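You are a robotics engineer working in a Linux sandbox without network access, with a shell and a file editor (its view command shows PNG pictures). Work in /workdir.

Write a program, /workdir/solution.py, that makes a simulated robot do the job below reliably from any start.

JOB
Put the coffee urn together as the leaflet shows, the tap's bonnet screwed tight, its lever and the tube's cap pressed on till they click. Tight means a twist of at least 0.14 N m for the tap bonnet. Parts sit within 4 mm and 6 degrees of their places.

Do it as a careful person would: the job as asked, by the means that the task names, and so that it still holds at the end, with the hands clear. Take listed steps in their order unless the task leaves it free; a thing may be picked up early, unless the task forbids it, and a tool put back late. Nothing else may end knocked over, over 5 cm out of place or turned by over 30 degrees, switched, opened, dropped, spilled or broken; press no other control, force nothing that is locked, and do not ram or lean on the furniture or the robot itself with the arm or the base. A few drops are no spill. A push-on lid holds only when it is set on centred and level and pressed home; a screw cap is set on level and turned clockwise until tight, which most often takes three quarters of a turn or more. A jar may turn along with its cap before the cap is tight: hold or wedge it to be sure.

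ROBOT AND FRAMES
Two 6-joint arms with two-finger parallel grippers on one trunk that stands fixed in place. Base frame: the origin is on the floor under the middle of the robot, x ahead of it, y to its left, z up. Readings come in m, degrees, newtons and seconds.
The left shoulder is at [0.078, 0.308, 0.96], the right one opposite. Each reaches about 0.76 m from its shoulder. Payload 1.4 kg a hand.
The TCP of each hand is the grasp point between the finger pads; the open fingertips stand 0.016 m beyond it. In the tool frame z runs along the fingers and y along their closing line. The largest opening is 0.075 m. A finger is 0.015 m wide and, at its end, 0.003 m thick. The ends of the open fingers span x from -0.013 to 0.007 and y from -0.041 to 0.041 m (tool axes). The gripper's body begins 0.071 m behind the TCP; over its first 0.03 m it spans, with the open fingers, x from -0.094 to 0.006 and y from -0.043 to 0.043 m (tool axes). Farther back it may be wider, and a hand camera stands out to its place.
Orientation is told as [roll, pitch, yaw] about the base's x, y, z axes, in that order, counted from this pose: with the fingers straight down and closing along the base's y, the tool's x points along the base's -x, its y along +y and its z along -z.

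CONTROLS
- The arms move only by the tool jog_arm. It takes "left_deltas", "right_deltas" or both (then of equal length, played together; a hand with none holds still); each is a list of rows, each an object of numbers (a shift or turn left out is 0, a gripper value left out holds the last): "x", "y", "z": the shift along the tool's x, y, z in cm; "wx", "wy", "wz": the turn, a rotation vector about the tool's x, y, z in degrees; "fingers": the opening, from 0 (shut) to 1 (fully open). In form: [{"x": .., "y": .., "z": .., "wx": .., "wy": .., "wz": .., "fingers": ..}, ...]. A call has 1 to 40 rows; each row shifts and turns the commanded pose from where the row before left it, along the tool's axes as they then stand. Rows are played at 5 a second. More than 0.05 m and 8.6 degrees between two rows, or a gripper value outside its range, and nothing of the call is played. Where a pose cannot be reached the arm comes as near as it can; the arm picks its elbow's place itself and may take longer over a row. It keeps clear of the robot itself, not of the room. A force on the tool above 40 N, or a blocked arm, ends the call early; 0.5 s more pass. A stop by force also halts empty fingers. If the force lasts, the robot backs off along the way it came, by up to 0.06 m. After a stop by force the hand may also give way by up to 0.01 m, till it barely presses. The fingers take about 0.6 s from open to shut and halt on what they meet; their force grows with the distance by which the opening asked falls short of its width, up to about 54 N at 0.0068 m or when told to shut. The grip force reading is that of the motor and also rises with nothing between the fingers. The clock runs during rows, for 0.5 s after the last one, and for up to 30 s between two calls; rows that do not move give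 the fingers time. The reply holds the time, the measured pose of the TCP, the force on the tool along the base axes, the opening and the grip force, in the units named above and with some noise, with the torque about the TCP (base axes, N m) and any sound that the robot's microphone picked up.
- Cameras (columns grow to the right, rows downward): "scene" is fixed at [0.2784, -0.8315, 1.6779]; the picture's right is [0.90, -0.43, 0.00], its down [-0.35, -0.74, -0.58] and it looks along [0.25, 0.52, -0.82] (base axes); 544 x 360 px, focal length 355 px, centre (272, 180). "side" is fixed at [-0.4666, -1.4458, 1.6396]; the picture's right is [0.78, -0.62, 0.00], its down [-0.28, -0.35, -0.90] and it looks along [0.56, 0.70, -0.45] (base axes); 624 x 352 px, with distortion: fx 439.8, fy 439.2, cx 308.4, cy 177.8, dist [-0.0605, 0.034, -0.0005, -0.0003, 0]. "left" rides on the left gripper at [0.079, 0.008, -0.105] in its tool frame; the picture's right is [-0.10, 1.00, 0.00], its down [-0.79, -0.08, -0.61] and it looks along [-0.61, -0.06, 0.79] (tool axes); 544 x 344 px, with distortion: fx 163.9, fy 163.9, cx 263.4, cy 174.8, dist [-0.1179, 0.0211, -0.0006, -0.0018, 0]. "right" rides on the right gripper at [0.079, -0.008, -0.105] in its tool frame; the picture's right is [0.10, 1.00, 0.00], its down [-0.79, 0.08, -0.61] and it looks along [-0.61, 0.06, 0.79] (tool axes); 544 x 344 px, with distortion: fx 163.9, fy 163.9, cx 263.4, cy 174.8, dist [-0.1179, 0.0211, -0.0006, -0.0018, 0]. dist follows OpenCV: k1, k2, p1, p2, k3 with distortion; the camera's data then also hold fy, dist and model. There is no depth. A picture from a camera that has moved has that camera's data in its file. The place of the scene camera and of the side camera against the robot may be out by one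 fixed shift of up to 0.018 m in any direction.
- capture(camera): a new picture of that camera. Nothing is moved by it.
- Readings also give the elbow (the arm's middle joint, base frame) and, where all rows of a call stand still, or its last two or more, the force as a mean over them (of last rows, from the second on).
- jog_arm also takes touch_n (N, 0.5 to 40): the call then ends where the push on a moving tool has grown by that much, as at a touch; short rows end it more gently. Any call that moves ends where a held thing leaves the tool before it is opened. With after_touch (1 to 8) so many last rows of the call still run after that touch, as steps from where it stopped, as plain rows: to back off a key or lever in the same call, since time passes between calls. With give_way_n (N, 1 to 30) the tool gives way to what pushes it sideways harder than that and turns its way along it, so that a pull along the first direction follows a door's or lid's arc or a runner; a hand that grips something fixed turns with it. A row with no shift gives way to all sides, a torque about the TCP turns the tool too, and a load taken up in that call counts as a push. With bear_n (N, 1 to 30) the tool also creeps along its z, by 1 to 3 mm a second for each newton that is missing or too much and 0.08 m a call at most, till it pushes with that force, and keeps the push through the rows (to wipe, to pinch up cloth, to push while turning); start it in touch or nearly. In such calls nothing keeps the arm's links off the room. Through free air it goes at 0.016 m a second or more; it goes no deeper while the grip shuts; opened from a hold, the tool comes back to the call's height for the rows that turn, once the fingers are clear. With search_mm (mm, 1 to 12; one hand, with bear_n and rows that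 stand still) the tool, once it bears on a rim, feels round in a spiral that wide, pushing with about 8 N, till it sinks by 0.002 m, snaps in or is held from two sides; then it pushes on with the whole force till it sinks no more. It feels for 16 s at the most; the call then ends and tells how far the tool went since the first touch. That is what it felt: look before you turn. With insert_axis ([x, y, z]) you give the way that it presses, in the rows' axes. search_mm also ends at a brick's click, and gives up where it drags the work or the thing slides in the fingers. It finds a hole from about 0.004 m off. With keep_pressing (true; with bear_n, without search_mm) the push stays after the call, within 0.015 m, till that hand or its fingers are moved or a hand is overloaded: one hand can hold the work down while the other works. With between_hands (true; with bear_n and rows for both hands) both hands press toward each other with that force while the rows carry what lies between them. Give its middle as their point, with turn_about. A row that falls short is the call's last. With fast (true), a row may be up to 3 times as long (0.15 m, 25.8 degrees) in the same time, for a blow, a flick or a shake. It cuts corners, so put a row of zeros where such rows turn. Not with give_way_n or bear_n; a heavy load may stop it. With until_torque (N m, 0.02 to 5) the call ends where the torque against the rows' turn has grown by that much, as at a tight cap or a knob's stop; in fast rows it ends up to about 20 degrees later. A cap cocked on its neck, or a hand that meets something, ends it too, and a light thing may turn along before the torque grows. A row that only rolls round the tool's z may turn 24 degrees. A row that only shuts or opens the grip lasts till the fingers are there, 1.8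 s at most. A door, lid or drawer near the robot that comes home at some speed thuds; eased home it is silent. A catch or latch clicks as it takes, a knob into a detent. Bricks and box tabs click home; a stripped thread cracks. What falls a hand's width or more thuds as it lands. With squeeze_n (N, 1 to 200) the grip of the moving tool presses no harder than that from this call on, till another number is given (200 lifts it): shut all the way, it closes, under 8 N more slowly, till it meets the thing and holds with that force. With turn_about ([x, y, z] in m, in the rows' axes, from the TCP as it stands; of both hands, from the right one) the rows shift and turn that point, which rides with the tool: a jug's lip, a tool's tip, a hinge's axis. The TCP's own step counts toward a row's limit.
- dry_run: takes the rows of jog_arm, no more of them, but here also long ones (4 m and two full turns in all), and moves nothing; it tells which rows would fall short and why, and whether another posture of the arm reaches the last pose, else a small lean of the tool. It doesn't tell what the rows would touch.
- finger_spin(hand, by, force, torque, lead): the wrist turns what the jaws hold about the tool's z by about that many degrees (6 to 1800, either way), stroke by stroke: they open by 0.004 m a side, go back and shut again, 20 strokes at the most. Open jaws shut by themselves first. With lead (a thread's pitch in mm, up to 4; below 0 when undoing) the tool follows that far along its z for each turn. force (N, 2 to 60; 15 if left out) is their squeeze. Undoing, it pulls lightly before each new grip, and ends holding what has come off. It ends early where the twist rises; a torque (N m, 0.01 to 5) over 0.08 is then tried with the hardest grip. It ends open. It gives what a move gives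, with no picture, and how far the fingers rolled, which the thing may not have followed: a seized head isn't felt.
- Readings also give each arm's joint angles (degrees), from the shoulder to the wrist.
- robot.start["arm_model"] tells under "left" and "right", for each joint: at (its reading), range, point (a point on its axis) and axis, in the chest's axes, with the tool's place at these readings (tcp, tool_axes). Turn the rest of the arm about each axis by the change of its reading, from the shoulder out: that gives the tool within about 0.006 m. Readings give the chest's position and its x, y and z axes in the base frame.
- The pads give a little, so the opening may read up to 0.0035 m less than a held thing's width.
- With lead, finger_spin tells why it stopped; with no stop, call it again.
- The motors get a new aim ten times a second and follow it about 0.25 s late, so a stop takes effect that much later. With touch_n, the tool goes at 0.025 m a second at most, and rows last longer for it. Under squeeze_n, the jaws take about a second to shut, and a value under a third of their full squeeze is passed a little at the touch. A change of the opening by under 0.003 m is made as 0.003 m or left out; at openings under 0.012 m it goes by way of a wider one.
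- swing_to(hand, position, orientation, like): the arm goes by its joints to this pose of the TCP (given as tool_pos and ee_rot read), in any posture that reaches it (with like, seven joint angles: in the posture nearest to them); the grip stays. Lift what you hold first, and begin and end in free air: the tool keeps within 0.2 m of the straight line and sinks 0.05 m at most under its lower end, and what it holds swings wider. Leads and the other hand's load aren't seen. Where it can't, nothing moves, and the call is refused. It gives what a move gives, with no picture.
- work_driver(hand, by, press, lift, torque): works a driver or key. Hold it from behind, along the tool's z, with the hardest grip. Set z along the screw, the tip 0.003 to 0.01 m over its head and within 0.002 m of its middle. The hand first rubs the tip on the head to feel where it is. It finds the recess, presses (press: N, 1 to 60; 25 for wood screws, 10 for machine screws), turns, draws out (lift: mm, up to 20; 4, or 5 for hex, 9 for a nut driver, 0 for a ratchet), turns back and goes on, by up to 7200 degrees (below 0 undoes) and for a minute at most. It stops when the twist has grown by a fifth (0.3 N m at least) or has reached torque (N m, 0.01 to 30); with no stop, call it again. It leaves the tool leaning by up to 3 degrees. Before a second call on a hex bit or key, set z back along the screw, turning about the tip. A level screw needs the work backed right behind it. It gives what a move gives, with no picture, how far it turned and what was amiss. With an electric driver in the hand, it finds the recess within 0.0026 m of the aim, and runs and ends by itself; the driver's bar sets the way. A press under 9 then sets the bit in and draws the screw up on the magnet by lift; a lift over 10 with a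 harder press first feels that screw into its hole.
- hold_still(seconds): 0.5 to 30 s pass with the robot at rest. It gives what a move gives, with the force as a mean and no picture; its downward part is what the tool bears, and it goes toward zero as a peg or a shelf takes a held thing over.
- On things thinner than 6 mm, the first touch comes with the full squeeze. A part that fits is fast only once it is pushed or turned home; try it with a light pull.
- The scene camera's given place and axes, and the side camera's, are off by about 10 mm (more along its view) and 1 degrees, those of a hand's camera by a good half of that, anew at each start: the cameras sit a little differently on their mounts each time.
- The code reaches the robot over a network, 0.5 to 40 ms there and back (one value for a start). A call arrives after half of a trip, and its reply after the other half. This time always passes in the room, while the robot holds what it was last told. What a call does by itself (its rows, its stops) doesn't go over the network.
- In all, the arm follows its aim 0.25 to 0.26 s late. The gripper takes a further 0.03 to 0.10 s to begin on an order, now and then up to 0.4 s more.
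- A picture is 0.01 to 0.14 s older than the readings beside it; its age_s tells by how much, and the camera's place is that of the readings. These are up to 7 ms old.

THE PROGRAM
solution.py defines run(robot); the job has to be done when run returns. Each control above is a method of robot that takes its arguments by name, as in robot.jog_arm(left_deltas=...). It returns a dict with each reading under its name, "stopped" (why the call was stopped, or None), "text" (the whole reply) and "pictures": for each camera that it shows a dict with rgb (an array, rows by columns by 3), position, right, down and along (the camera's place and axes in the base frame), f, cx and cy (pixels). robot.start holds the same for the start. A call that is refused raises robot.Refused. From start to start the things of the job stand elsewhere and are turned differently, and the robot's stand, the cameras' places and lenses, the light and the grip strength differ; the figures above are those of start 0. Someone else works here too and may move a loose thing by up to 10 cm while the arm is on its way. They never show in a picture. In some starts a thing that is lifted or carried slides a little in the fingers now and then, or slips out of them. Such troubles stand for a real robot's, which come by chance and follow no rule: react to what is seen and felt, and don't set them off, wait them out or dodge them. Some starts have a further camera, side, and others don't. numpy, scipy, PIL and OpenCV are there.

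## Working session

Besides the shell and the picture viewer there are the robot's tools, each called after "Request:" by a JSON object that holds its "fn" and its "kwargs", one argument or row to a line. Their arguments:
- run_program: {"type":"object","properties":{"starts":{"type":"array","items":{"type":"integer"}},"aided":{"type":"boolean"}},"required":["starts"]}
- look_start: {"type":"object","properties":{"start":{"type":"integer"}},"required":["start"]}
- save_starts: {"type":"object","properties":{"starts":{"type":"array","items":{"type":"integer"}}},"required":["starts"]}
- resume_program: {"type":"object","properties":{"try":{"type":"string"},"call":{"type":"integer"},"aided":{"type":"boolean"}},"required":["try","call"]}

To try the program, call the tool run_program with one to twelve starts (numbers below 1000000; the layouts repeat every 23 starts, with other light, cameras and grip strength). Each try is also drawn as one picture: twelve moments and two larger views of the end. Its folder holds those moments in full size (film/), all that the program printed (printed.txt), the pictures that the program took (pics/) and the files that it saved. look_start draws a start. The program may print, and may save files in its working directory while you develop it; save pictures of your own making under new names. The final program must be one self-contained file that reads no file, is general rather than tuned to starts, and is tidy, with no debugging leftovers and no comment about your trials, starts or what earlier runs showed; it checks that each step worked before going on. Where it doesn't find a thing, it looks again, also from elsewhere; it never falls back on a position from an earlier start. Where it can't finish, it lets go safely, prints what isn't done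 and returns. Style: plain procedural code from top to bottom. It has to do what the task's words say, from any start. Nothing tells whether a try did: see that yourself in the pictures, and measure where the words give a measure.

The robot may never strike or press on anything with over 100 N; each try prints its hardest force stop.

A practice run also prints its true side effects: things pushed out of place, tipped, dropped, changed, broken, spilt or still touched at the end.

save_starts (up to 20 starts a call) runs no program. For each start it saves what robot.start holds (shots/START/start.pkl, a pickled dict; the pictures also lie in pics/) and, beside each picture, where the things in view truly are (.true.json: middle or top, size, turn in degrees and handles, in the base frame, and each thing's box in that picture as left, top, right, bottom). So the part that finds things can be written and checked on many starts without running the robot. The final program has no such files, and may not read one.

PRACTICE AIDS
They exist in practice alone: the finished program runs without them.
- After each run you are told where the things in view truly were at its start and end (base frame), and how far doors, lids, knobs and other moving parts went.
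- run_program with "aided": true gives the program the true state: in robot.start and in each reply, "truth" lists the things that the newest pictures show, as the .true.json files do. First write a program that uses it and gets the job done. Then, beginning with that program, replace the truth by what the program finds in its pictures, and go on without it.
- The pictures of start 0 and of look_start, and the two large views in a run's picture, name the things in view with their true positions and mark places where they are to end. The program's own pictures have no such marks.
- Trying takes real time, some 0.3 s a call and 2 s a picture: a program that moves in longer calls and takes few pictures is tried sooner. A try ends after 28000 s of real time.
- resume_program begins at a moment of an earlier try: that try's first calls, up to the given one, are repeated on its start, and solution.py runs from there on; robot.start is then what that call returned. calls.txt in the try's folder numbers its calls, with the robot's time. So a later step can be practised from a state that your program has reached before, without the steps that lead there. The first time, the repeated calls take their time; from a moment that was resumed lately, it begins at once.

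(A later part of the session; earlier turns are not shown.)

```bash
cd /workdir; cat src/g_handle.py src/i_urn.py
```

```text
# ---------------------------------------------------------------- taking hold

# Where the pads hold a thing: height on its axis, its width there, how far beyond the TCP (mm); and the squeeze (N).
GRIPS = {PLUNGER: (48, 9.2, 9, 40), SPRING: (11.5, 16.6, 11, 50), BONNET: (11.5, 42.5, 11, 40), LEVER: (11, 19.4, 11, 50), GLASS: (169, 12, 10, 45),
         CAP: (16, 29.2, 8, 50), STEM: (181, 9.8, 7, 50), BASKET: (62, 18, 7, 50), SPREADER: (13.5, 31.5, 12, 40), LID: (41, 35, 9, 50)}
PITCHES, HEADINGS = np.r_[0:50:5, 50:65:2.5, 65:81:5], np.arange(0.0, 360, 10)


def grip(name, heading, pitch):
    """The tool's pose in the axes of a thing that it holds."""
    height, _, beyond, _ = GRIPS[name]
    return shift(z=height / 1000) @ pointing(heading, pitch) @ shift(0.002, 0, -beyond / 1000)


def all_holds(name):
    """By pitch and heading."""
    return grip(name, HEADINGS[None, :], PITCHES[:, None])


def gape(name):
    """The opening with which the fingers go round a thing."""
    return GRIPS[name][1] / 1000 + 0.016


def backed(tool, distance):
    """The tool drawn back, half along the fingers and half upward."""
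    result = tool.copy()
    result[..., :3, 3] += distance * unit(UP - tool[..., :3, 2])
    return result


def ease(hand, tools, solids, width):
    """How comfortably the arm passes through each row of tool poses: up to 2, and below 0 where it cannot."""
    q = aim(hand, tools)
    joints = slack(q).min(-1)
    merit, able = np.full(joints.shape, -1.0), joints > 3
    if able.any():
        balls = hand_balls(width)
        far = length(balls[:, :3]) > 0.045 + width / 4
        body, tips = (clearance(hand, q[able].reshape(-1, 6), solids, b).reshape(-1, q.shape[-2]).min(1) for b in (balls[far], balls[~far]))
        twist = (np.abs(q[able][:, 0, 4] - 90) + np.abs(q[able][:, 0, 5])) / 1000
        merit[able] = np.where((body > 0.004) & (tips > 0.001), np.minimum(joints[able] / 25, 1) + np.minimum(body / 0.025, 1) - twist, -1)
    return merit


def ease_of_taking(hand, name, pose, holds):
    """For a thing that stands at this pose."""
    tools = pose @ holds
    return ease(hand, np.stack([tools, shift(z=0.035) @ tools, backed(tools, 0.045)], -3), room({name: pose}), gape(name))


def varied(merit):
    """After a setback, chance has a say among the good choices."""
    return merit + (merit > 0.5) * RANDOM.uniform(0, 0.15 * NOW["setbacks"], merit.shape)


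def approach(hand, name, hold, width):
    """Go, looking twice on the way, till the open fingers stand round a thing."""
    def goal():
        return pose_of(name) @ hold

    park(OTHER[hand], 45)
    set_fingers(hand, width)
    views = aim(hand, np.array([backed(goal(), far) @ turn("y", -more) for far in (0.13, 0.1, 0.07) for more in (0, 15)] + [backed(goal(), 0.045)]))
    travel(hand, views[np.argmax(np.minimum(clearance(hand, views, room(), tool_balls(hand)), 0.02))])
    expect(hand, name)
    travel(hand, aim(hand, backed(goal(), 0.04)), 0.01)
    expect(hand, name)
    glide(hand, backed(goal(), 0.008))
    glide(hand, goal())


def seat_in_fingers(hand, name):
    """The pads have centred the thing and set it square to their closing line."""
    hand_over(name, hand)
    HELD[hand], height = name, GRIPS[name][0] / 1000
    closing = POSE[name][1, :3]
    lean = unit(np.cross(UP, closing))
    centred = POSE[name] @ shift(z=height) @ nudge(np.r_[0, 0, 0, -closing[2] * lean]) @ shift(z=-height)
    centred[1, 3] = 0
    fixed = np.array([np.r_[closing, 0, 0, 0] / 0.0002, np.r_[0, 0, 0, lean] / 0.005])
    add_doubt(name, doubt(0.5, 0.5, 1, 0) + 400 * np.linalg.pinv(fixed.T @ fixed))
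    correct(hand, name, centred, fixed.T @ fixed)


def holding(hand):
    return abs(1000 * opening(hand) - GRIPS[HELD[hand]][1] + 1) < 4


def check_hold(hand):
    """If the thing has slipped out, it is to be sought below the hand."""
    if not holding(hand):
        name = HELD[hand]
        ASTRAY.add(name)
        believe(name, upright(pose_of(name)), doubt(20, 0.3, 0.1, 0))
        let_go(hand, None)
        raise Trouble(f"the {name} has slipped out of the {hand} hand")


def take(hand, name, hold):
    approach(hand, name, hold, gape(name))
    set_fingers(hand, 0, squeeze_n=GRIPS[name][3])
    seat_in_fingers(hand, name)
    check_hold(hand)
    glide(hand, shift(z=0.035) @ tool_pose(hand), 0.012)
    check_hold(hand)
    look(hand, name)


def let_go(hand, carrier):
    name = HELD.pop(hand)
    hand_over(name, carrier)
    set_fingers(hand, gape(name))
    slide(hand, backed(tool_pose(hand), 0.045))


def upright(pose):
    return standing(pose[0, 3], pose[1, 3], bearing(pose[:, 0]))


def leave_standing(hand):
    name = HELD[hand]
    let_go(hand, None)
    believe(name, upright(POSE[name]), doubt(4, 0.3, 0.1, 3 * (name == LEVER)))
    expect(hand, name)


def set_down(hand, spots):
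    """Stand the held thing on the first of these spots that suits the hold."""
    name = HELD[hand]
    for spot in [shift(z=drop) @ spot for drop in (0, 0.008, 0.02, 0.04) for spot in spots[:40]]:
        merit = ease_of_taking(hand, name, spot, turn("z", HEADINGS) @ inverse(POSE[name]))
        if merit.max() > 0.5:
            break
    else:
        raise Trouble(f"there is no free place for the {name}")
    spot = spot @ turn("z", HEADINGS[merit.argmax()])
    travel(hand, aim(hand, shift(z=0.035) @ spot @ inverse(POSE[name])))
    check_hold(hand)
    look(hand, name)
    glide(hand, shift(z=0.008) @ spot @ inverse(POSE[name]))
    lower(hand, shift(z=-0.002) @ spot @ inverse(POSE[name]))
    leave_standing(hand)


def free_spots(name, hands, keep_off=()):
    """Places on the table for a thing, the best first: far from all others and from the balls to keep off, and handy for these hands."""
    radius = length(SKINS[name][:, :2]).max()
    spots = standing(*np.mgrid[0:1:0.02, -1:1:0.02].reshape(2, -1))
    reach = np.array([length(spots[:, :2, 3] - shoulder(hand)[:2]) for hand in hands])
    usable = (on_table(spots[:, :3, 3]) > min(radius - 0.01, 0.045)) & (reach.min(0) > 0.27) & (reach.max(0) < 0.62)
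    spots, reach = spots[usable], reach[:, usable]
    axis = spots[:, None, :3, 3] + UP * np.array([0.01, 0.06, 0.11])[:, None]
    others = solids_of({other: pose for other, pose in placed_things().items() if other != name})
    gap = distances(others, axis).min(1)
    for ball in keep_off:
        gap = np.minimum(gap, length(axis - ball[:3]).min(1) - ball[3])
    gap -= max(radius + 0.012, 0.04)
    order = np.argsort(np.abs(reach - 0.44).max(0) - 4 * np.minimum(gap, 0.05))
    return spots[order[gap[order] > 0]]


def set_aside(name, also_for=(), keep_off=()):
    """Move a thing to a free place, where these hands can take it too. False if there is no way."""
    for hand in sorted(SIDE, key=lambda hand: length(pose_of(name)[:3, 3] - shoulder(hand))):
        taking = ease_of_taking(hand, name, pose_of(name), all_holds(name))
        spots = free_spots(name, {hand, *also_for}, keep_off)
        for k, spot in enumerate(spots[:12] if taking.max() > 0 else ()):
            merit = varied(np.minimum(taking, ease_of_taking(hand, name, spot, all_holds(name)).max(1, keepdims=True)) + 0.1 * taking)
            if merit.max() > 0.5:
                take(hand, name, all_holds(name).reshape(-1, 4, 4)[merit.argmax()])
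                set_down(hand, spots[k:])
                return True
    return False


def stroke_lid_near():
    """Stroke the lid a little toward the nearer hand: the fingertips catch at the foot of its dome. False if there is no way."""
    pose = pose_of(LID)
    hand = min(SIDE, key=lambda hand: length(pose[:3, 3] - shoulder(hand)))
    way = unit((shoulder(hand) - pose[:3, 3]) * [1, 1, 0])
    headings, pitches = np.reshape(np.meshgrid(np.arange(-30, 31, 10), PITCHES), (2, -1))
    holds = turn("z", bearing(way) - bearing(pose[:, 0])) @ shift(0.07, 0, 0.021) @ pointing(180 + headings, pitches) @ shift(-0.004, 0, -0.016)
    merit = ease_of_taking(hand, LID, pose, holds) - (pitches + np.abs(headings)) / 200
    if merit.max() < 0 or distances(room({LID: None}), carry(shift(*(0.015 * way + 0.012 * UP)) @ pose, SKINS[LID])).min() < 0.005:
        return False
    approach(hand, LID, holds[merit.argmax()], 0.014)
    lower(hand, shift(z=-0.007) @ tool_pose(hand))
    tow(hand, shift(*np.linspace(0 * way, 0.045 * way, 9).T) @ tool_pose(hand), -13)
    believe(LID, shift(*0.008 * way) @ pose_of(LID), doubt(5, 0.3, 0.1, 0))
    glide(hand, backed(tool_pose(hand), 0.07))
    expect(hand, LID)
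    return True


# ---------------------------------------------------------------- bringing the urn within reach
#
# Held by its tap or a handle, the urn slides like a trailer: it rolls toward the hand and turns about a point beyond its axis.

# The places to hold it by: where, the width there (m), the hand's headings and its pitches.
URN_GRIPS = [(TAP @ shift(z=0.098), 0.0306, range(135, 226, 15), range(20, 71, 10))] + [
    (shift(0, 0.122 * side, 0.2158) @ turn("x", -side * lean), 0.012, (0, 180), range(-20, 61, 20)) for side in (-1, 1) for lean in (20, 45, 70)]
URN_BULK = np.array([(0, 0, 20, 95), (125, 0, 80, 15), (165, 0, 70, 25), (0, -110, 215, 35), (0, 110, 215, 35)]) / 1000
WORK_ROOM = np.array([(0, 0, 20, 105), (165, 0, 50, 50), (190, 0, 150, 75), (0, -110, 215, 45), (0, 110, 215, 45)]) / 1000
HAND_BULK = np.array([(-5, 0, -25, 25), (-50, 0, -88, 52), (-44, 0, -150, 40), (75, 0, -110, 30)]) / 1000
# How far from the shoulder a part's seat may lie for easy work, and how far round the urn (degrees).
HANDY = {PLUNGER: (0.55, 85), SPRING: (0.55, 85), BONNET: (0.53, 72), LEVER: (0.55, 85), GLASS: (0.6, 110), CAP: (0.56, 110),
         STEM: (0.58, 180), BASKET: (0.57, 180), SPREADER: (0.56, 180), LID: (0.6, 180)}


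def urn_holds():
    """The holds that keep the hand clear of the urn itself, with the pose of the point that it turns about, and the width."""
    own, result = solids_of({name: pose_of(name) for name in POSE if name == URN or ON.get(name) == URN}), []
    for place, width, headings, pitches in URN_GRIPS:
        balls, pivot = hand_balls(width + 0.016), turn("z", bearing(place[:2, 3])) @ shift(-0.08 ** 2 / length(place[:2, 3]))
        holds = place @ pointing(*np.reshape(np.meshgrid(headings, pitches), (2, -1))) @ shift(0.002, 0, -0.004)
        gaps = (distances(own, carry(pose_of(URN) @ holds, balls[:, :3])) - balls[:, 3]).min(1)
        result += [(hold, pivot, width) for hold in holds[gaps > 0.004]]
    return map(np.array, zip(*result))


def awkwardness(poses, parts, fussy):
    """What it costs, counted in strokes, to fit these parts with the urn at each pose; the first part may be fussy."""
    total = 100 * np.maximum(0.09 - on_table(poses[:, :3, 3]), 0)
    for name in [name for name in parts if name in POSE]:
        seats, costs = (poses @ SEATS[name][0])[:, :2, 3], []
        far, round_ = HANDY[name] - fussy * (name == parts[0]) * np.array([0.025, 18])
        fetch = {hand: length(pose_of(name)[:2, 3] - shoulder(hand)[:2]) for hand in SIDE}
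        for hand in SIDE:
            reach = length(seats - shoulder(hand)[:2])
            behind = np.abs(wrap(bearing(seats - poses[:, :2, 3]) - bearing(shoulder(hand) - poses[:, :3, 3]))) - round_
            handed = fetch[hand] > max(0.64, min(fetch.values()))
            costs.append((np.maximum(np.abs(reach - far + 0.13) - 0.13, 0) / 0.025) ** 2 + (np.maximum(behind, 0) / 15) ** 2
                         + handed * (20 if name in ON_BOARD else 2))
        total = total + np.min(costs, 0)
    return total


def plan_strokes(parts, fussy, stuck):
    """The cheapest of many random series of strokes: for each the hand, the hold, its width and the urn's poses; and the things in their way."""
    holds, pivots, widths = urn_holds()
    things = [name for name in placed_things() if name != URN and ON[name] != URN]
    prices = np.array([2.0 if name in GRIPS and ON[name] is None and name not in stuck else 50.0 for name in things])

    def gaps(poses, balls):
        points = carry(poses, balls[:, :3])
        return np.stack([(distances(solids_of({name: pose_of(name)}), points, 0.17) - balls[:, 3]).min(-1) for name in things], -1)

    start, count, steps = pose_of(URN)[None], 30000, 8
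    ends, costs, blocked, series = start, np.zeros(1), np.zeros((1, len(things)), bool), [[]]
    best = awkwardness(start, parts, fussy)[0], [], blocked[0]
    for _ in range(3):
        before, k, hands = RANDOM.integers(len(ends), size=count), RANDOM.integers(len(holds), size=count), RANDOM.choice(list(SIDE), count)
        turns = np.linspace(*RANDOM.normal(0, 9, (2, count)), steps, axis=1)
        pulls, yaws = RANDOM.uniform(0, 0.03, (count, 1)), np.cumsum(turns, 1)
        x, y = (np.cumsum(pulls * f(np.radians(yaws - turns / 2)), 1) for f in (np.cos, np.sin))
        paths = (ends[before] @ pivots[k])[:, None] @ standing(*np.pad([x, y, yaws], ((0, 0), (0, 0), (1, 0))), 0) @ inverse(pivots[k])[:, None]
        tools, able = paths @ holds[k, None], np.zeros((count, steps + 1), bool)
        for hand in SIDE:
            able[hands == hand] = slack(aim(hand, tools[hands == hand])) > 8
            able[hands == hand, 0] &= slack(aim(hand, backed(tools[hands == hand, 0], 0.045))) > 5
        keep = able.all(1)
        if not keep.any():
            break
        before, k, hands, paths, tools = before[keep], k[keep], hands[keep], paths[keep], tools[keep]
        swept, pulled = gaps(paths[:, 1:], URN_BULK), np.cumsum(length(np.diff(tools[..., :3, 3], axis=1)), 1)
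        blocked = blocked[before] | (swept < 0.012).any(1) | (gaps(tools, HAND_BULK) < 0.012).any(1)
        risk = (np.maximum(0.015 + 0.25 * pulled[..., None] - swept, 0) * ~(blocked & (prices < 50))[:, None]).max((1, 2))
        costs = costs[before] + 1 + pulled[:, -1] + (risk / 0.02) ** 2
        series = [series[b] + [(hand, holds[i], widths[i], path)] for b, hand, i, path in zip(before, hands, k, paths)]
        at_last = blocked | (gaps(paths[:, -1], WORK_ROOM) < 0.012)
        totals = costs + at_last @ prices + awkwardness(paths[:, -1], parts, fussy)
        if totals.min() < best[0]:
            best = totals.min(), series[totals.argmin()], at_last[totals.argmin()]
        keep = np.argsort(totals + 50 * (costs + blocked @ prices + 1 > best[0]))[:300]
        ends, costs, blocked, series = paths[keep, -1], costs[keep], blocked[keep], [series[i] for i in keep]
    return best[1], [name for name, hit in zip(things, best[2]) if hit]


def haul(hand, hold, width, path):
    """Slide the urn through these poses. Held high up, it is lifted a little, or it would tip before it slides."""
    path = inverse(pose_of(URN)) @ path
    approach(hand, URN, hold, width + 0.016)
    set_fingers(hand, 0, squeeze_n=50)
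    if abs(opening(hand) - width) < 0.005:
        start, tool = pose_of(URN), tool_pose(hand)
        path = [a @ nudge(share * apart(a, b)) for a, b in zip(path, path[1:]) for share in (1 / 3, 2 / 3, 1)]
        tow(hand, start @ np.array(path) @ inverse(start) @ tool, 9 if hold[2, 3] > 0.15 else 2)
        POSE[URN] = upright(tool_pose(hand) @ inverse(tool) @ start)
    ASTRAY.add(URN)
    set_fingers(hand, width + 0.016)
    slide(hand, backed(tool_pose(hand), 0.06))
    take_stock()


def bring_urn_near(parts, fussy=0):
    """Slide and turn the urn till the hands can fit these parts, and first move what is in its way."""
    stuck = []
    for _ in range(12):
        strokes, in_the_way = plan_strokes(parts, fussy, stuck)
        if not strokes:
            return
        if in_the_way:
            balls = [(path, URN_BULK) for _, _, _, path in strokes] + [(path @ hold, HAND_BULK) for _, hold, _, path in strokes]
            balls += [(strokes[-1][3][-1:], WORK_ROOM)]
            balls = [np.r_[point, ball[3]] for poses, group in balls for points in carry(poses, group[:, :3]) for point, ball in zip(points, group)]
            if in_the_way[0] not in GRIPS or not sure(in_the_way[0]) or not set_aside(in_the_way[0], keep_off=balls):
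                stuck.append(in_the_way[0])
        else:
            haul(*strokes[0])
```

```bash
cd /workdir; cat dev/tools.py; cat dev/ed.py dev/sm.sh dev/nt.sh
```

```text
# ---- development helpers (exec'd after the source parts)
import pickle, time
np.set_printoptions(precision=4, suppress=True, linewidth=170)
LOG, SHOTS, TRUTH = [], [], {}
_call = call
def note_truth(r):
    t = r.get('truth')
    if t:
        for x in (t if isinstance(t, list) else t['things']): TRUTH[x['name']] = x
def call(control, **k):
    r = _call(control, **k); note_truth(r)
    LOG.append((len(LOG) + 1, control, k, {a: b for a, b in r.items() if a != 'pictures'}))
    if control == 'capture':
        p = dict(r['pictures'][k['camera']])
        p.update(cam=k['camera'], n=len(LOG), tag=NOW.get('tag', ''), read={a: b for a, b in NOW['reading'].items() if a not in ('pictures', 'truth', 'text', 'arm_model')}, truth=dict(TRUTH), held=dict(HELD), on=dict(ON), bent=dict(BENT), pose={a: b.copy() for a, b in POSE.items()})
        SHOTS.append(p)
    return r
def shot(cam, tag=''):
    NOW['tag'] = tag; return call('capture', camera=cam)['pictures'][cam]
def true_pose(t):
    c = np.array(t['centre'], float); y = t['yaw']
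    if t['name'] == URN:
        y -= 90; c[:2] -= 0.04184 * np.array([np.cos(np.radians(y)), np.sin(np.radians(y))])
    return standing(c[0], c[1], y, t['foot_top_z'][0])
def use_truth():
    for n, t in TRUTH.items():
        if n in SHAPES and n not in HELD.values(): believe(n, true_pose(t), doubt(0.5, 0.2, 0.1, 0.5))
def show(hand, tag=''):
    r = NOW['reading']
    extra = [l for l in r['text'].split('\n') if not l.startswith(('left_', 'right_', 'chest', 'time', 'left joints', 'right joints'))]
    print(len(LOG), tag, 't', r['time'], 'p', reading(hand, 'tool_pos'), 'F', r.get(hand + '_mean force', r[hand + '_ft_force']), 'T', r[hand + '_torque'], 'w', r[hand + '_gripper_width'], r[hand + '_gripper_force'], (r['stopped'] or '')[:60], [e for e in extra if not e.startswith('stopped')])
def tr(n):
    t = TRUTH[n]; print('   truth', n, true_pose(t)[:3, 3], 'yaw', t['yaw'], 'tilt', t.get('tilt'), t['foot_top_z'])
def experiment(robot, main):
    begin(robot); note_truth(robot.start)
    try: main()
    finally: pickle.dump(dict(log=LOG, shots=SHOTS, start=dict(robot.start)), open('data.pkl', 'wb'))
CAM0 = {h: np.array(m) for h, m in dict(
    left=[[-0.10, -0.79, -0.61, 0.0794], [1.0, -0.08, -0.06, 0.0068], [0, -0.61, 0.79, -0.1034], [0, 0, 0, 1]],
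    right=[[0.10, -0.79, -0.61, 0.080], [1.0, 0.08, 0.06, -0.0067], [0, -0.61, 0.79, -0.105], [0, 0, 0, 1]]).items()}
def rand_view(hand, target, dist, margin=0.035, pitch=(-15, 65), down=(0, 90), n=3000, spread=0.5):
    "a random free pose from which the target is in the clear part of the picture"
    R = RANDOM
    ax = pointing(bearing(target - shoulder(hand)) + R.uniform(-110, 110, n), R.uniform(*pitch, n), R.normal(0, 18, n))
    d = unit(np.c_[R.uniform(-spread, spread, n), R.uniform(-0.7, -0.05, n), np.ones(n)]) * R.uniform(*dist, n)[:, None]
    p = carry(CAM0[hand], d); off = np.einsum('nij,nj->ni', ax[:, :3, :3], p)
    look = np.einsum('nij,nj->ni', ax[:, :3, :3], unit(p - CAM0[hand][:3, 3])); el = np.degrees(np.arcsin(-look[:, 2]))
    ax[:, :3, 3] = target - off; q = joints_for(hand, ax)
    ok = (slack(q) > 3) & (el > down[0]) & (el < down[1]); q = q[ok]
    if len(q): q = q[clearance(hand, q, room(hand), tool_balls(hand)) > margin]
    if not len(q): return None
    q = q[:4]; return q[np.argmin(np.abs(q - angles(hand)).max(1))]
def visit(hand, target, dist, tag, **k):
    q = rand_view(hand, np.array(target), dist, **k)
    if q is None: print('no view', tag); return
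    try: travel(hand, q, 0.03)
    except Trouble as e: print(tag, e); return
    jog(hand, [{}]); shot(hand, tag); use_truth()

def draw(picture, names=None, k=2.0, gamma=0.75):
    im = cv2.resize(np.clip((picture['rgb'] / 255.) ** gamma * 255, 0, 255).astype(np.uint8), None, fx=k, fy=k, interpolation=cv2.INTER_CUBIC)
    hand = ON[picture['camera']]
    for n in (names or [n for n in SHAPES if n in POSE] + ([hand] if hand else [])):
        pose = inverse(pose_of(picture['camera'])) @ pose_of(n)
        S_ = finger_edges(picture['width']) if n in SIDE else edge_samples(SHAPES[n], 3 * max(length(pose[:3, 3]), 0.1) / picture['f'])
        P, _, sh = outline(S_, pose)
        if n not in SIDE: sh = edge_scores(picture, S_, pose, 1)[1] & unhidden(picture, n, S_, pose)
        for u in project(picture, carry(pose, P))[sh]: cv2.circle(im, tuple(((u + .5) * k * 16 - 8).astype(int)), 12, (255, 0, 255), -1, cv2.LINE_AA, 4)
    return im
class Fake:
    class Refused(Exception): pass
    def __init__(s, start): s.start = start
def mont(ims, out='/workdir/pics/a.png', cols=3, scale=1.0, labels=None):
    import sys; sys.path.insert(0, '/workdir/dev'); import mont as M; M.mont(ims, out, cols, scale, labels)

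# ---- overlays, checkpoints
import os
VERB = dict(fit=[], on=True, base=0)
_trial = trial
def trial(picture, name, *a, **k):
    f = _trial(picture, name, *a, **k); VERB.setdefault('all', []).append(f); return f
_observe = observe
def observe(picture, name, *a, **k):
    was = POSE[name].copy() if ON.get(name) in SIDE and name in GRIPS else None
    VERB['all'] = []; r = _observe(picture, name, *a, **k); VERB['pic'] = picture; fs = [f for f in VERB['all'] if f]
    if fs:
        f = ([f for f in fs if f['share'] == r] or fs)[0]
        VERB['fit'].append('%s%s%s %.2f/%d/%.0f' % ('' if r >= SEEN else '!', name.split()[-1], '' if f is fs[0] else '~%.2f' % fs[0]['share'], f['share'], f['count'], f['surprise']))
        if was is not None and f is not fs[0]:
            g = shift(z=GRIPS[name][0] / 1000); T = tool_pose(ON[name]); d = turn('z', 90 - bearing(T[:, 1]))[:3, :3] @ T[:3, :3] @ (POSE[name] @ g - was @ g)[:3, 3]
            VERB['fit'][-1] += '{fw %.1f up %.1f sw %.1f}' % (1000 * d[0], 1000 * d[2], np.degrees(Rotation.from_matrix((POSE[name] @ inverse(was))[:3, :3]).as_rotvec()[1]))
    return r
def ncall(): return VERB['base'] + len(LOG)
def note(*a):
    with open('notes.txt', 'a') as f: print(ncall(), '%.0fs' % NOW['reading']['time'], *a, file=f)
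_look = look
def look(hand, *first, **k):
    VERB['fit'].clear(); r = _look(hand, *first, **k)
    os.makedirs('dbg', exist_ok=True); p = VERB['pic']
    cv2.imwrite('dbg/%04d.png' % ncall(), np.vstack([draw(p), cv2.resize(np.clip((p['rgb'] / 255.) ** .75 * 255, 0, 255).astype(np.uint8), None, fx=2, fy=2, interpolation=cv2.INTER_CUBIC)])[..., ::-1])
    extra = ''
    if URN in TRUTH and 'truth' in NOW['reading'] and TRUTH[URN].get('tilt'): extra = 'URN TILT %s' % TRUTH[URN]['tilt']
    if hand in HELD and HELD[hand] in TRUTH and 'truth' in NOW['reading']:
        n = HELD[hand]; t = TRUTH[n]; P = pose_of(n); mid = carry(P, np.array([[0, 0, SKINS[n][:, 2].max() / 2]]))[0]
        extra += '| held err %s tilt est %.1f true %s' % (np.round(1000 * (np.array(t['centre']) - mid), 1), np.degrees(np.arccos(min(1, P[2, 2]))), t.get('tilt'))
    note('look', hand, ' '.join(VERB['fit']), extra); return r
def checkpoint():
    pickle.dump(dict(NOW={a: b for a, b in NOW.items() if a not in ('robot', 'reading')}, POSE=POSE, ON=ON, BENT=BENT, HELD=HELD, TRUTH=TRUTH, ASTRAY=ASTRAY), open('ck%04d.pkl' % ncall(), 'wb'))
def restore(run, n, robot=None):
    d = pickle.load(open(glob.glob(f'/workdir/runs/{run}*/ck{n:04d}.pkl')[0], 'rb')); VERB['base'] = n
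    for a, b in d.items(): globals()[a].update(b)
    NOW.setdefault('setbacks', 0)
    if robot is not None:
        NOW['robot'] = robot; take_readings(robot.start); note_truth(robot.start)
def resume(robot, run, n, main):
    restore(run, n, robot)
    try: main()
    finally: pickle.dump(dict(log=LOG, shots=SHOTS, start=dict(robot.start)), open('data.pkl', 'wb'))
import glob
def rel(name, to=None):
    "true place of a thing in the urn's true axes (mm)"
    t = TRUTH[name]; U = true_pose(TRUTH[URN]); c = carry(inverse(U), np.array([t['centre']]))[0]
    return '%s true in urn %s z %s tilt %s yaw %.0f' % (name, np.round(1000 * c[:2], 1), np.round(1000 * (np.array(t['foot_top_z']) - TABLE), 1), t.get('tilt'), wrap(t['yaw'] - TRUTH[URN]['yaw']))
def est(name):
    P = relative(URN, name)[0]; return '%s est in urn %s tilt %.1f' % (name, np.round(1000 * P[:3, 3], 1), np.degrees(np.arccos(min(1, P[2, 2]))))

# ---- step notes
def both(name):
    return (est(name) + ' | ' + rel(name)[len(name) + 1:]) if name in TRUTH and URN in TRUTH and name in POSE else (est(name) if name in POSE and URN in POSE else name)
def state(hand):
    r = NOW['reading']; heard = [l for l in r['text'].split('\n') if l.startswith('heard')]
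    return 'F %s w %.1f %s %s' % (r.get(hand + '_ft_force'), 1000 * opening(hand), (r.get('stopped') or '')[:50], heard or '')
def wrap_note(fname, after):
    f = globals()[fname]
    def g(*a, **k):
        held = dict(HELD); r = f(*a, **k); after(held, r, *a, **k); return r
    globals()[fname] = g
def urn_note():
    return 'urn est %s %.0f' % (POSE[URN][:2, 3], bearing(POSE[URN][:, 0])) + (' true %s %.0f tilt %s' % (true_pose(TRUTH[URN])[:2, 3], wrap(TRUTH[URN]['yaw'] - 90), TRUTH[URN].get('tilt')) if URN in TRUTH else '')
def report(trouble):
    import traceback
    checkpoint(); note('TROUBLE', str(trouble), [f.name for f in traceback.extract_tb(trouble.__traceback__) if f.name != 'g'][2:], [state(h) for h in SIDE],
                       [(n, TRUTH[n]['centre'], TRUTH[n].get('tilt'), TRUTH[n]['yaw']) for n in ASTRAY if n in TRUTH])
if not os.environ.get('KIN'):
    wrap_note('take', lambda held, r, hand, name, hold: note('TAKEN', hand, 'pitch %.0f' % np.degrees(np.arccos(-hold[2, 2])), both(name), state(hand)))
    wrap_note('lower', lambda held, r, hand, goal: note('lowered', 'left %.1f' % (1000 * (tool_pose(hand) - goal)[2, 3]), both(HELD[hand]) if hand in HELD else '', state(hand)))
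    _lower = lower
    def lower(hand, goal):
        n = HELD.get(hand)
        if n in TRUTH and URN in TRUTH and 'truth' in NOW['reading'] and off_seat(n)[0] < 15:
            # the middle of the part against the seat's axis, in the hand's heading: estimated and true
            U = true_pose(TRUTH[URN]); back = turn('z', 90 - bearing(tool_pose(hand)[:, 1]))[:2, :2]
            axis = np.array(TRUTH[PLUNGER]['centre']) if n in ON_TAP[1:] else np.array(TRUTH[GLASS]['centre']) if n == CAP else (U @ SEATS[n][0])[:3, 3]
            mid = carry(pose_of(n), np.array([[0, 0, SKINS[n][:, 2].max() / 2]]))[0]
            note('aligned', n, 'up %.0f' % off_seat(n)[1], 'est %.1f %.1f' % tuple(1000 * back @ (mid - (pose_of(URN) @ SEATS[n][0])[:3, 3])[:2]), 'true %.1f %.1f' % tuple(1000 * back @ (np.array(TRUTH[n]['centre']) - axis)[:2]), 'tilt', TRUTH[n].get('tilt'), 'pitch %.0f' % np.degrees(np.arccos(-tool_pose(hand)[2, 2])))
        _lower(hand, goal)
    wrap_note('let_go', lambda held, r, hand, carrier: note('LET GO', both(held[hand])))
    wrap_note('haul', lambda held, r, hand, hold, width, path: note('HAULED', hand, width, 'planned', path[-1][:2, 3], '%.0f' % bearing(path[-1][:, 0]), urn_note()))
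    wrap_note('press_home', lambda held, r, hand: note('pressed', r, both(HELD[hand]), state(hand)))
    wrap_note('orbit', lambda held, r, hand, name, deg, *a, **k: note('orbit %.0f went %.0f' % (deg, r[0]), r[1], both(name), reading(hand, 'torque')) if deg < 0 else None)
    wrap_note('stroke_lid_near', lambda held, r: note('DRAWN', r, both(LID)))
    _find = find
    def find(name, pictures):
        old = pose_of(name) if name in POSE else None; _find(name, pictures)
        if 'table' in NOW: note('FIND', name, None if old is None else old[:2, 3], '->', (pose_of(name)[:3, 3], round(bearing(pose_of(name)[:, 0]))) if sure(name) else None, 'true', (true_pose(TRUTH[name])[:3, 3], round(bearing(true_pose(TRUTH[name])[:, 0])), TRUTH[name].get('tilt')) if name in TRUTH else '?')
    wrap_note('put_in', lambda held, r, hand: checkpoint())
    wrap_note('bring_urn_near', lambda held, r, *a: checkpoint())
    wrap_note('survey', lambda held, r: (note('SURVEY', urn_note(), [n for n in SHAPES if n not in POSE]), checkpoint()))
def go_on():
    troubles = 0
    while parts_left() and troubles < 6:
        try: next_step()
        except Trouble as trouble: troubles += 1; report(trouble)
    note('END', parts_left())
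    for n in SEATS: note('  final', both(n))
def replay(run, ck, n):
    "offline: the filter of a checkpoint, with the picture of call n"
    d = pickle.load(open(glob.glob(f'/workdir/runs/{run}*/data.pkl')[0], 'rb')); restore(run, ck)
    base = len(open(glob.glob(f'/workdir/runs/{run}*/calls.txt')[0]).read().strip().split('\n')) - len(d['log'])
    s = [s for s in d['shots'] if s['n'] + base == n][0]; take_readings(s['read']); TRUTH.update(s['truth'])
    return prepare(s['cam'], s)

_run = run
def full(robot):
    note_truth(robot.start); t0 = time.time()
    try: _run(robot)
    finally:
        note('END', parts_left(), 'real %.0f' % (time.time() - t0))
        for n in SEATS: note('  final', both(n))
        pickle.dump(dict(log=LOG, shots=SHOTS, start=dict(robot.start)), open('data.pkl', 'wb'))
def sub(f,a,b,n=1):
    f='/workdir/'+f; s=open(f).read(); assert s.count(a)>=1,(f,a[:70]); open(f,'w').write(s.replace(a,b) if n==0 else s.replace(a,b,n))
def cut(f,start,end,new):
    f='/workdir/'+f; s=open(f).read(); i=s.index(start); j=s.index(end,i) if end else len(s); open(f,'w').write(s[:i]+new+s[j:])
#!/bin/bash
# dev/sm.sh RUN : the unusual notes only
for d in /workdir/runs/$1*; do echo "== ${d##*/}: $(grep -c lowered $d/notes.txt) lowered, $(grep -c 'URN TILT' $d/notes.txt) tilted looks, moves: $(grep -o '[a-z]*~[0-9.]* [0-9.]*' $d/notes.txt | tr '\n' ',')"
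grep -v ' look \| orbit \| final \| TAKEN \| lowered \| aligned \| LET GO \| pressed True\|SURVEY' $d/notes.txt | sed -E 's/ est in urn//; s/true in urn //; s/stopped in row [0-9]+ \([a-z]+ hand\): /!/; s/the force on the to[^,]*//; s/array//g; s/ +/ /g; s/\[ /[/g; s/tap |coffee |sight |pump //g; s/([0-9]\.[0-9]{3})[0-9]+/\1/g' | cut -c1-${W:-230}; done
#!/bin/bash
# dev/nt.sh RUN [from to] : notes; without a range the looks are left out
f=$(ls -d /workdir/runs/$1*|head -1)/notes.txt
if [ -z "$2" ]; then grep -v ' look \| orbit \| final ' $f; else awk -v a=$2 -v b=$3 '$1>=a && $1<=b' $f; fi | sed -E 's/ est in urn//; s/true in urn //; s/stopped in row [0-9]+ \([a-z]+ hand\): /!/; s/the force on the to.*//; s/ +/ /g; s/\[ /[/g; s/tap |coffee |sight |pump |urn lid/ /g' | cut -c1-${W:-210}
```

```bash
cd /workdir; grep -h "pressed" runs/*/notes.txt | awk '{print $4}' | sort | uniq -c; grep "pressed False" runs/*/notes.txt | cut -c1-260; grep -h "orbit" runs/032_start*/notes.txt | grep -v "went -[0-9]* None" | cut -c1-200 | head -30
```

```text
      8 False
     29 True
runs/026_start18/notes.txt:172 236s pressed False urn lid est in urn [ -7.6   6.8 242.2] tilt 4.1 | true in urn [-4.   2.2] z [251. 303.] tilt 1 yaw 64 F [-12.4, 5.7, 21.2] w 35.2  
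runs/028_start3/notes.txt:284 443s pressed False tube cap est in urn [ 71.7  99.4 244.7] tilt 0.8 | true in urn [ 65.4 100.3] z [246. 271.] tilt 1 yaw -65 F [-4.1, -1.2, 12.4] w 28.6  
runs/028_start3/notes.txt:301 461s pressed False tube cap est in urn [ 71.1 100.3 244.7] tilt 0.5 | true in urn [ 64.6 101.5] z [246. 271.] tilt 1 yaw -65 F [-3.1, -1.0, 14.1] w 28.6  
runs/028_start3/notes.txt:319 479s pressed False tube cap est in urn [ 72.8  98.7 243.9] tilt 0.7 | true in urn [ 66.6 101.1] z [245. 271.] tilt 2 yaw -65 F [-5.5, -2.6, 14.3] w 28.6  
runs/028_start3/notes.txt:336 497s pressed False tube cap est in urn [ 68.7  99.9 244.8] tilt 0.8 | true in urn [ 62.7 101.9] z [245. 271.] tilt 2 yaw -65 F [0.0, -0.1, 12.8] w 28.6  
runs/028_start3/notes.txt:353 513s pressed False tube cap est in urn [ 70.7  96.2 244.4] tilt 0.4 | true in urn [64.2 99.6] z [245. 271.] tilt 2 yaw -65 F [-2.8, -1.9, 10.0] w 28.6  
runs/028_start3/notes.txt:370 530s pressed False tube cap est in urn [ 72.3 100.1 244.4] tilt 1.3 | true in urn [ 66.  103.3] z [245. 272.] tilt 2 yaw -66 F [-3.4, -2.1, 9.6] w 28.6  
runs/032_start4/notes.txt:402 606s pressed False tube cap est in urn [ 57.5 104.8 234. ] tilt 5.4 | true in urn [ 64.3 102.8] z [231. 274.] tilt 30 yaw -70 F [-4.4, -3.5, 4.5] w 28.5  
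236 395s orbit -130 went -118 stopped in row 17 (left hand): the torque grew by the amount asked; the commanded pose is now the measured one tap bonnet est in urn [164.6   1.4 102.3] tilt 0.4 | true i
241 403s orbit -130 went -4 stopped in row 2 (left hand): the torque grew by the amount asked; the commanded pose is now the measured one tap bonnet est in urn [165.8  -0.  101.3] tilt 0.2 | true in u
415 596s orbit -40 went -26 stopped in row 4 (left hand): the torque grew by the amount asked; the commanded pose is now the measured one tap bonnet est in urn [165.6   0.3 103.2] tilt 0.5 | true in u
420 601s orbit -40 went -3 stopped in row 2 (left hand): the torque grew by the amount asked; the commanded pose is now the measured one tap bonnet est in urn [164.6   2.6 103. ] tilt 0.7 | true in ur
215 347s orbit -80 went -76 stopped in row 11 (left hand): the torque grew by the amount asked; the commanded pose is now the measured one tap bonnet est in urn [167.3   0.2 101. ] tilt 0.5 | true in 
220 354s orbit -80 went -6 stopped in row 3 (left hand): the torque grew by the amount asked; the commanded pose is now the measured one tap bonnet est in urn [165.4   1.9 102.7] tilt 0.5 | true in ur
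265 438s orbit -89 went -77 stopped in row 12 (left hand): the torque grew by the amount asked; the commanded pose is now the measured one tap bonnet est in urn [164.2  -0.4  99.7] tilt 0.6 | true in 
270 444s orbit -90 went -2 stopped in row 2 (left hand): the torque grew by the amount asked; the commanded pose is now the measured one tap bonnet est in urn [163.1   1.9 101.8] tilt 0.5 | true in ur
207 352s orbit -130 went -99 stopped in row 14 (right hand): the torque grew by the amount asked; the commanded pose is now the measured one tap bonnet est in urn [166.   -1.5 101.2] tilt 0.7 | true i
212 359s orbit -130 went -2 stopped in row 2 (right hand): the torque grew by the amount asked; the commanded pose is now the measured one tap bonnet est in urn [163.8   0.9 101.4] tilt 0.7 | true in 
287 465s orbit -110 went -57 stopped in row 8 (left hand): the torque grew by the amount asked; the commanded pose is now the measured one tap bonnet est in urn [166.3   2.3 101.8] tilt 0.8 | true in 
292 472s orbit -110 went -2 stopped in row 2 (left hand): the torque grew by the amount asked; the commanded pose is now the measured one tap bonnet est in urn [164.5  -1.  101.6] tilt 0.8 | true in u
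367 555s orbit -70 went -58 stopped in row 9 (left hand): the torque grew by the amount asked; the commanded pose is now the measured one tap bonnet est in urn [165.8   0.8 101.7] tilt 0.8 | true in u
372 562s orbit -70 went -2 stopped in row 2 (left hand): the torque grew by the amount asked; the commanded pose is now the measured one tap bonnet est in urn [164.5   4.5 103.2] tilt 0.6 | true in ur
267 435s orbit -79 went -6 stopped in row 3 (right hand): the torque grew by the amount asked; the commanded pose is now the measured one tap bonnet est in urn [165.2   3.6 100.4] tilt 1.1 | true in u
272 440s orbit -80 went -8 stopped in row 3 (right hand): the torque grew by the amount asked; the commanded pose is now the measured one tap bonnet est in urn [165.6  -1.9 102.7] tilt 0.5 | true in u
222 380s orbit -160 went -45 stopped in row 7 (right hand): the torque grew by the amount asked; the commanded pose is now the measured one tap bonnet est in urn [164.1  -0.3 102.6] tilt 0.3 | true in
227 386s orbit -160 went -2 stopped in row 2 (right hand): the torque grew by the amount asked; the commanded pose is now the measured one tap bonnet est in urn [162.7  -1.8 102.4] tilt 0.9 | true in 
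```

```bash
cd /workdir; for d in runs/03[0-2]_start*; do [ -f $d/notes.txt ] && echo $d $(grep " orbit " $d/notes.txt | awk '{s+=$6; if ($7!="None") printf "%d ", s} END {print "| n", NR}'); done; df -h /workdir | tail -1; du -sh runs
```

```text
runs/030_start15 -1078 -1081 | n 14
runs/030_start3 -1078 -1080 | n 9
runs/031_start3 -1 -2 -4 -6 | n 6
runs/032_start0 -1082 -1086 | n 10
runs/032_start1 -1113 -1116 | n 30
runs/032_start13 -1081 -1087 | n 15
runs/032_start2 -1085 -1087 | n 14
runs/032_start22 -1086 -1088 | n 10
runs/032_start4 -1087 -1089 | n 12
runs/032_start5 -1087 -1089 | n 17
runs/032_start6 -1093 -1101 | n 16
runs/032_start7 | n 0
runs/032_start9 -1082 -1084 | n 9
/dev/vda        252G  5.7G   76G   8% /
4.2G	runs
```

Request:
{"fn": "run_program", "kwargs": {
  "starts": [53]
}}

```text
start 53: the program ran to its end; ended at 1211 s after 833 calls; force stops 0; side effects: none; picture: runs/042_start53/film.png
truly, at the start (base frame, m): coffee urn middle [0.607, 0.006, 0.87], turned -87.0 degrees; tap plunger middle [0.405, 0.433, 0.789], turned -73.0 degrees; tap spring middle [0.421, 0.381, 0.77], turned -73.0 degrees; sight tube middle [0.455, 0.271, 0.831], turned -73.0 degrees; pump stem middle [0.515, -0.211, 0.835], turned 54.0 degrees; coffee basket middle [0.701, -0.264, 0.775], turned 140.0 degrees; spreader plate middle [0.556, -0.468, 0.748], turned 170.0 degrees; urn lid middle [0.63, 0.411, 0.764], turned -125.0 degrees; tap bonnet middle [0.534, 0.202, 0.749], turned 54.0 degrees; tap lever middle [0.438, 0.325, 0.788], turned -73.0 degrees; tube cap middle [0.399, 0.065, 0.752], turned -163.0 degrees; tap parts board middle [0.43, 0.352, 0.756], turned -73.0 degrees
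truly, at the end (base frame, m): coffee urn middle [0.51, -0.015, 0.87], turned -84.0 degrees; tap plunger middle [0.389, -0.028, 0.845], turned -125.0 degrees; sight tube middle [0.493, -0.117, 0.91], turned -103.0 degrees; pump stem middle [0.551, -0.011, 0.885], turned 71.0 degrees; coffee basket middle [0.551, -0.011, 0.937], turned 166.0 degrees; spreader plate middle [0.556, -0.468, 0.748], turned 170.0 degrees; urn lid middle [0.63, 0.411, 0.764], turned -125.0 degrees; tap bonnet middle [0.388, -0.028, 0.851], turned 44.0 degrees; tap lever middle [0.389, -0.028, 0.887], turned -82.0 degrees; tube cap middle [0.492, -0.117, 0.99], turned -136.0 degrees; tap parts board middle [0.43, 0.352, 0.756], turned -73.0 degrees
Setback: the tap bonnet is not where it was
Setback: the coffee basket is not where it was
Setback: the coffee basket is not found
Setback: the coffee basket is not found
Setback: the coffee basket is not found
Setback: the coffee basket is not found
Setback: the coffee basket is not found
Setback: the coffee basket is not found
Setback: the coffee basket is not found
Not done: the urn still lacks the coffee basket, spreader plate, urn lid.
```

```bash
cd /workdir; ls runs/042_start53 | head; ls runs/042_start53/pics | wc -l; grep -n "fingers" runs/042_start53/calls.txt | tail -22 | cut -c1-170; sed -n 1,3p runs/042_start53/calls.txt | cut -c1-200
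```

```text
calls.txt
film
film.png
pics
printed.txt
solution.py
582
1 1.2 s jog_arm
2 3.7 s jog_arm
3 4.9 s jog_arm
```

```bash
cd /workdir; awk '$1>=400 && $1<=560 {printf "%s:%s%s ", $1, $2, ($4=="capture"?"C":"")}' runs/042_start53/calls.txt; echo; ls runs/042_start53/pics | grep png | sed -n 95,150p | tr '\n' ' '
```

```text
400:596.5 401:596.6C 402:597.7 403:597.7C 404:598.9 405:599.8 406:600.9 407:602.9 408:604.6 409:604.6C 410:607.2 411:607.2C 412:608.2 413:609.5 414:609.5C 415:611.7 416:611.7C 417:613.9 418:613.9C 419:616.4 420:619.1 421:619.1C 422:619.2C 423:620.4 424:622.8 425:623.7 426:626.0 427:629.5 428:629.5C 429:631.9 430:631.9C 431:634.4 432:634.4C 433:637.9 434:637.9C 435:640.3 436:640.3C 437:642.6 438:642.6C 439:642.6C 440:644.6 441:646.5 442:647.2 443:649.2 444:652.9 445:652.9C 446:655.2 447:655.2C 448:657.8 449:657.8C 450:661.3 451:661.3C 452:663.6 453:663.6C 454:666.2 455:666.2C 456:666.2C 457:668.1 458:670.1 459:673.1 460:674.6 461:675.3 462:676.9 463:680.4 464:680.4C 465:682.7 466:682.7C 467:685.2 468:685.2C 469:688.8 470:688.8C 471:691.1 472:691.1C 473:693.5 474:693.5C 475:693.5C 476:695.0 477:696.5 478:702.3 479:704.8 480:704.8C 481:704.9C 482:705.8 483:708.1 484:708.8 485:711.3 486:714.9 487:714.9C 488:717.2 489:717.2C 490:719.5 491:719.5C 492:723.1 493:723.1C 494:725.4 495:725.4C 496:727.7 497:727.8C 498:727.8C 499:729.8 500:731.7 501:732.5 502:734.4 503:738.1 504:738.1C 505:740.4 506:740.5C 507:743.0 508:743.0C 509:746.5 510:746.5C 511:748.9 512:748.9C 513:751.4 514:751.4C 515:751.4C 516:753.3 517:755.3 518:758.3 519:759.8 520:760.5 521:762.0 522:765.6 523:765.6C 524:767.9 525:767.9C 526:770.2 527:770.2C 528:773.8 529:774.9 530:774.9C 531:777.2 532:777.2C 533:779.6 534:779.6C 535:779.6C 536:781.1 537:782.6 538:788.5 539:790.8 540:790.8C 541:791.0C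 542:791.8 543:794.1 544:794.8 545:797.4 546:800.9 547:800.9C 548:803.2 549:803.2C 550:805.8 551:805.8C 552:809.3 553:809.3C 554:811.6 555:811.6C 556:814.0 557:814.0C 558:814.0C 559:816.0 560:817.9 
350_right.png 353_left.png 354_right.png 359_right.png 361_right.png 366_right.png 368_right.png 370_right.png 372_right.png 374_right.png 378_right.png 388_right.png 392_left.png 393_right.png 397_right.png 399_right.png 404_right.png 407_right.png 409_right.png 411_right.png 415_right.png 418_right.png 421_left.png 422_right.png 426_right.png 428_right.png 433_right.png 437_right.png 440_right.png 442_right.png 444_right.png 450_right.png 452_right.png 455_right.png 457_right.png 459_right.png 462_left.png 463_right.png 470_left.png 472_left.png 474_left.png 476_right.png 478_right.png 480_right.png 481_scene.png 487_left.png 489_left.png 491_left.png 493_right.png 495_right.png 497_right.png 498_scene.png 506_left.png 508_left.png 510_left.png 512_right.png 
```

View /workdir/runs/042_start53/film.png

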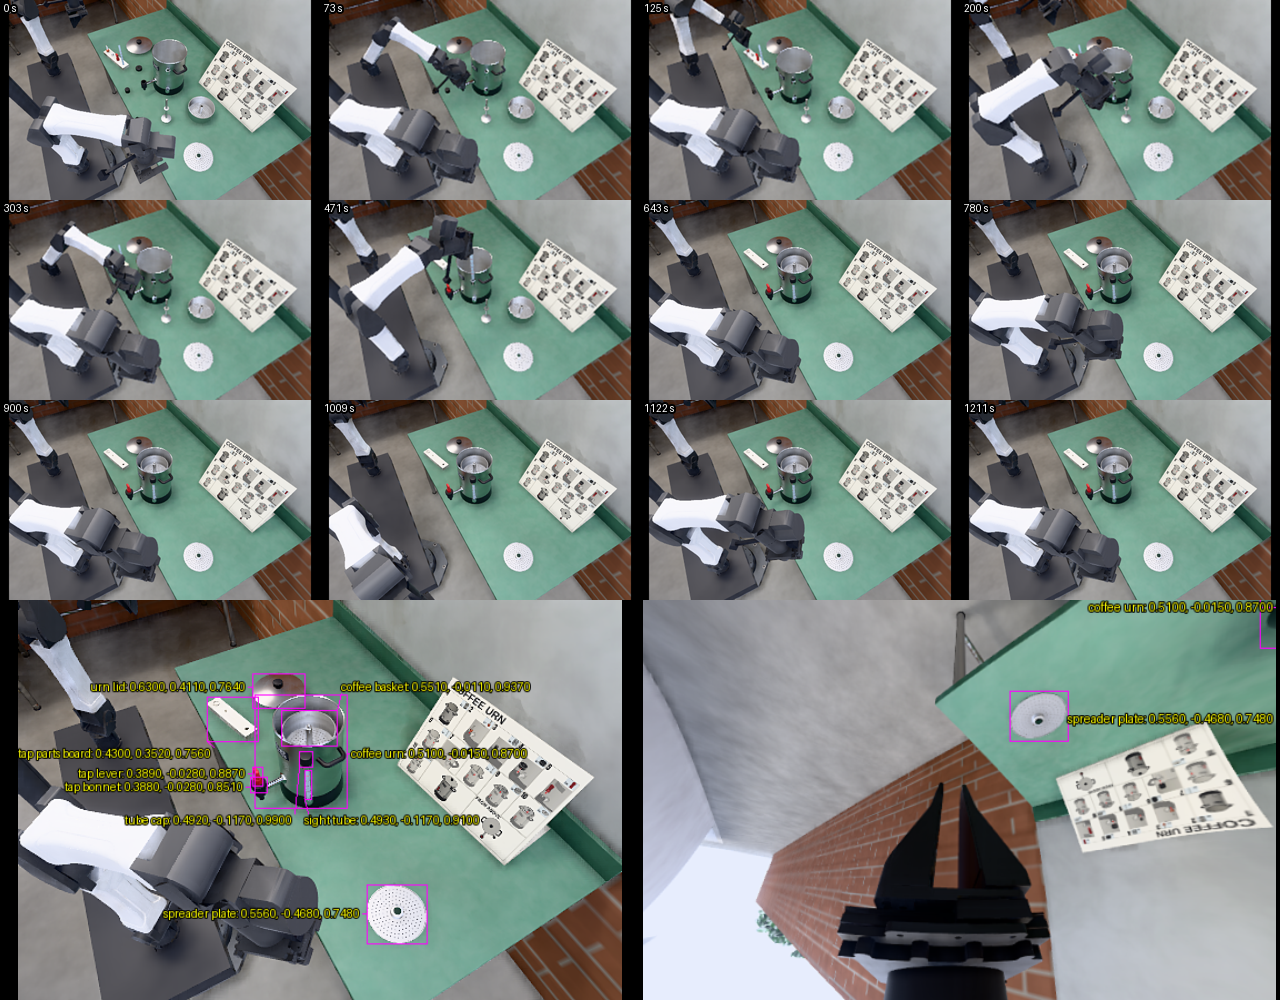

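```bash
cd /workdir; python3 - <<'EOF'
import cv2, numpy as np
ims=[cv2.imread(f'runs/042_start53/pics/{n}_right.png') for n in (444,450,452,455,457,459)]
cv2.imwrite('pics/a.png', np.vstack([np.hstack(ims[:2]),np.hstack(ims[2:4]),np.hstack(ims[4:])]))
EOF
```

```text
(no output)
```

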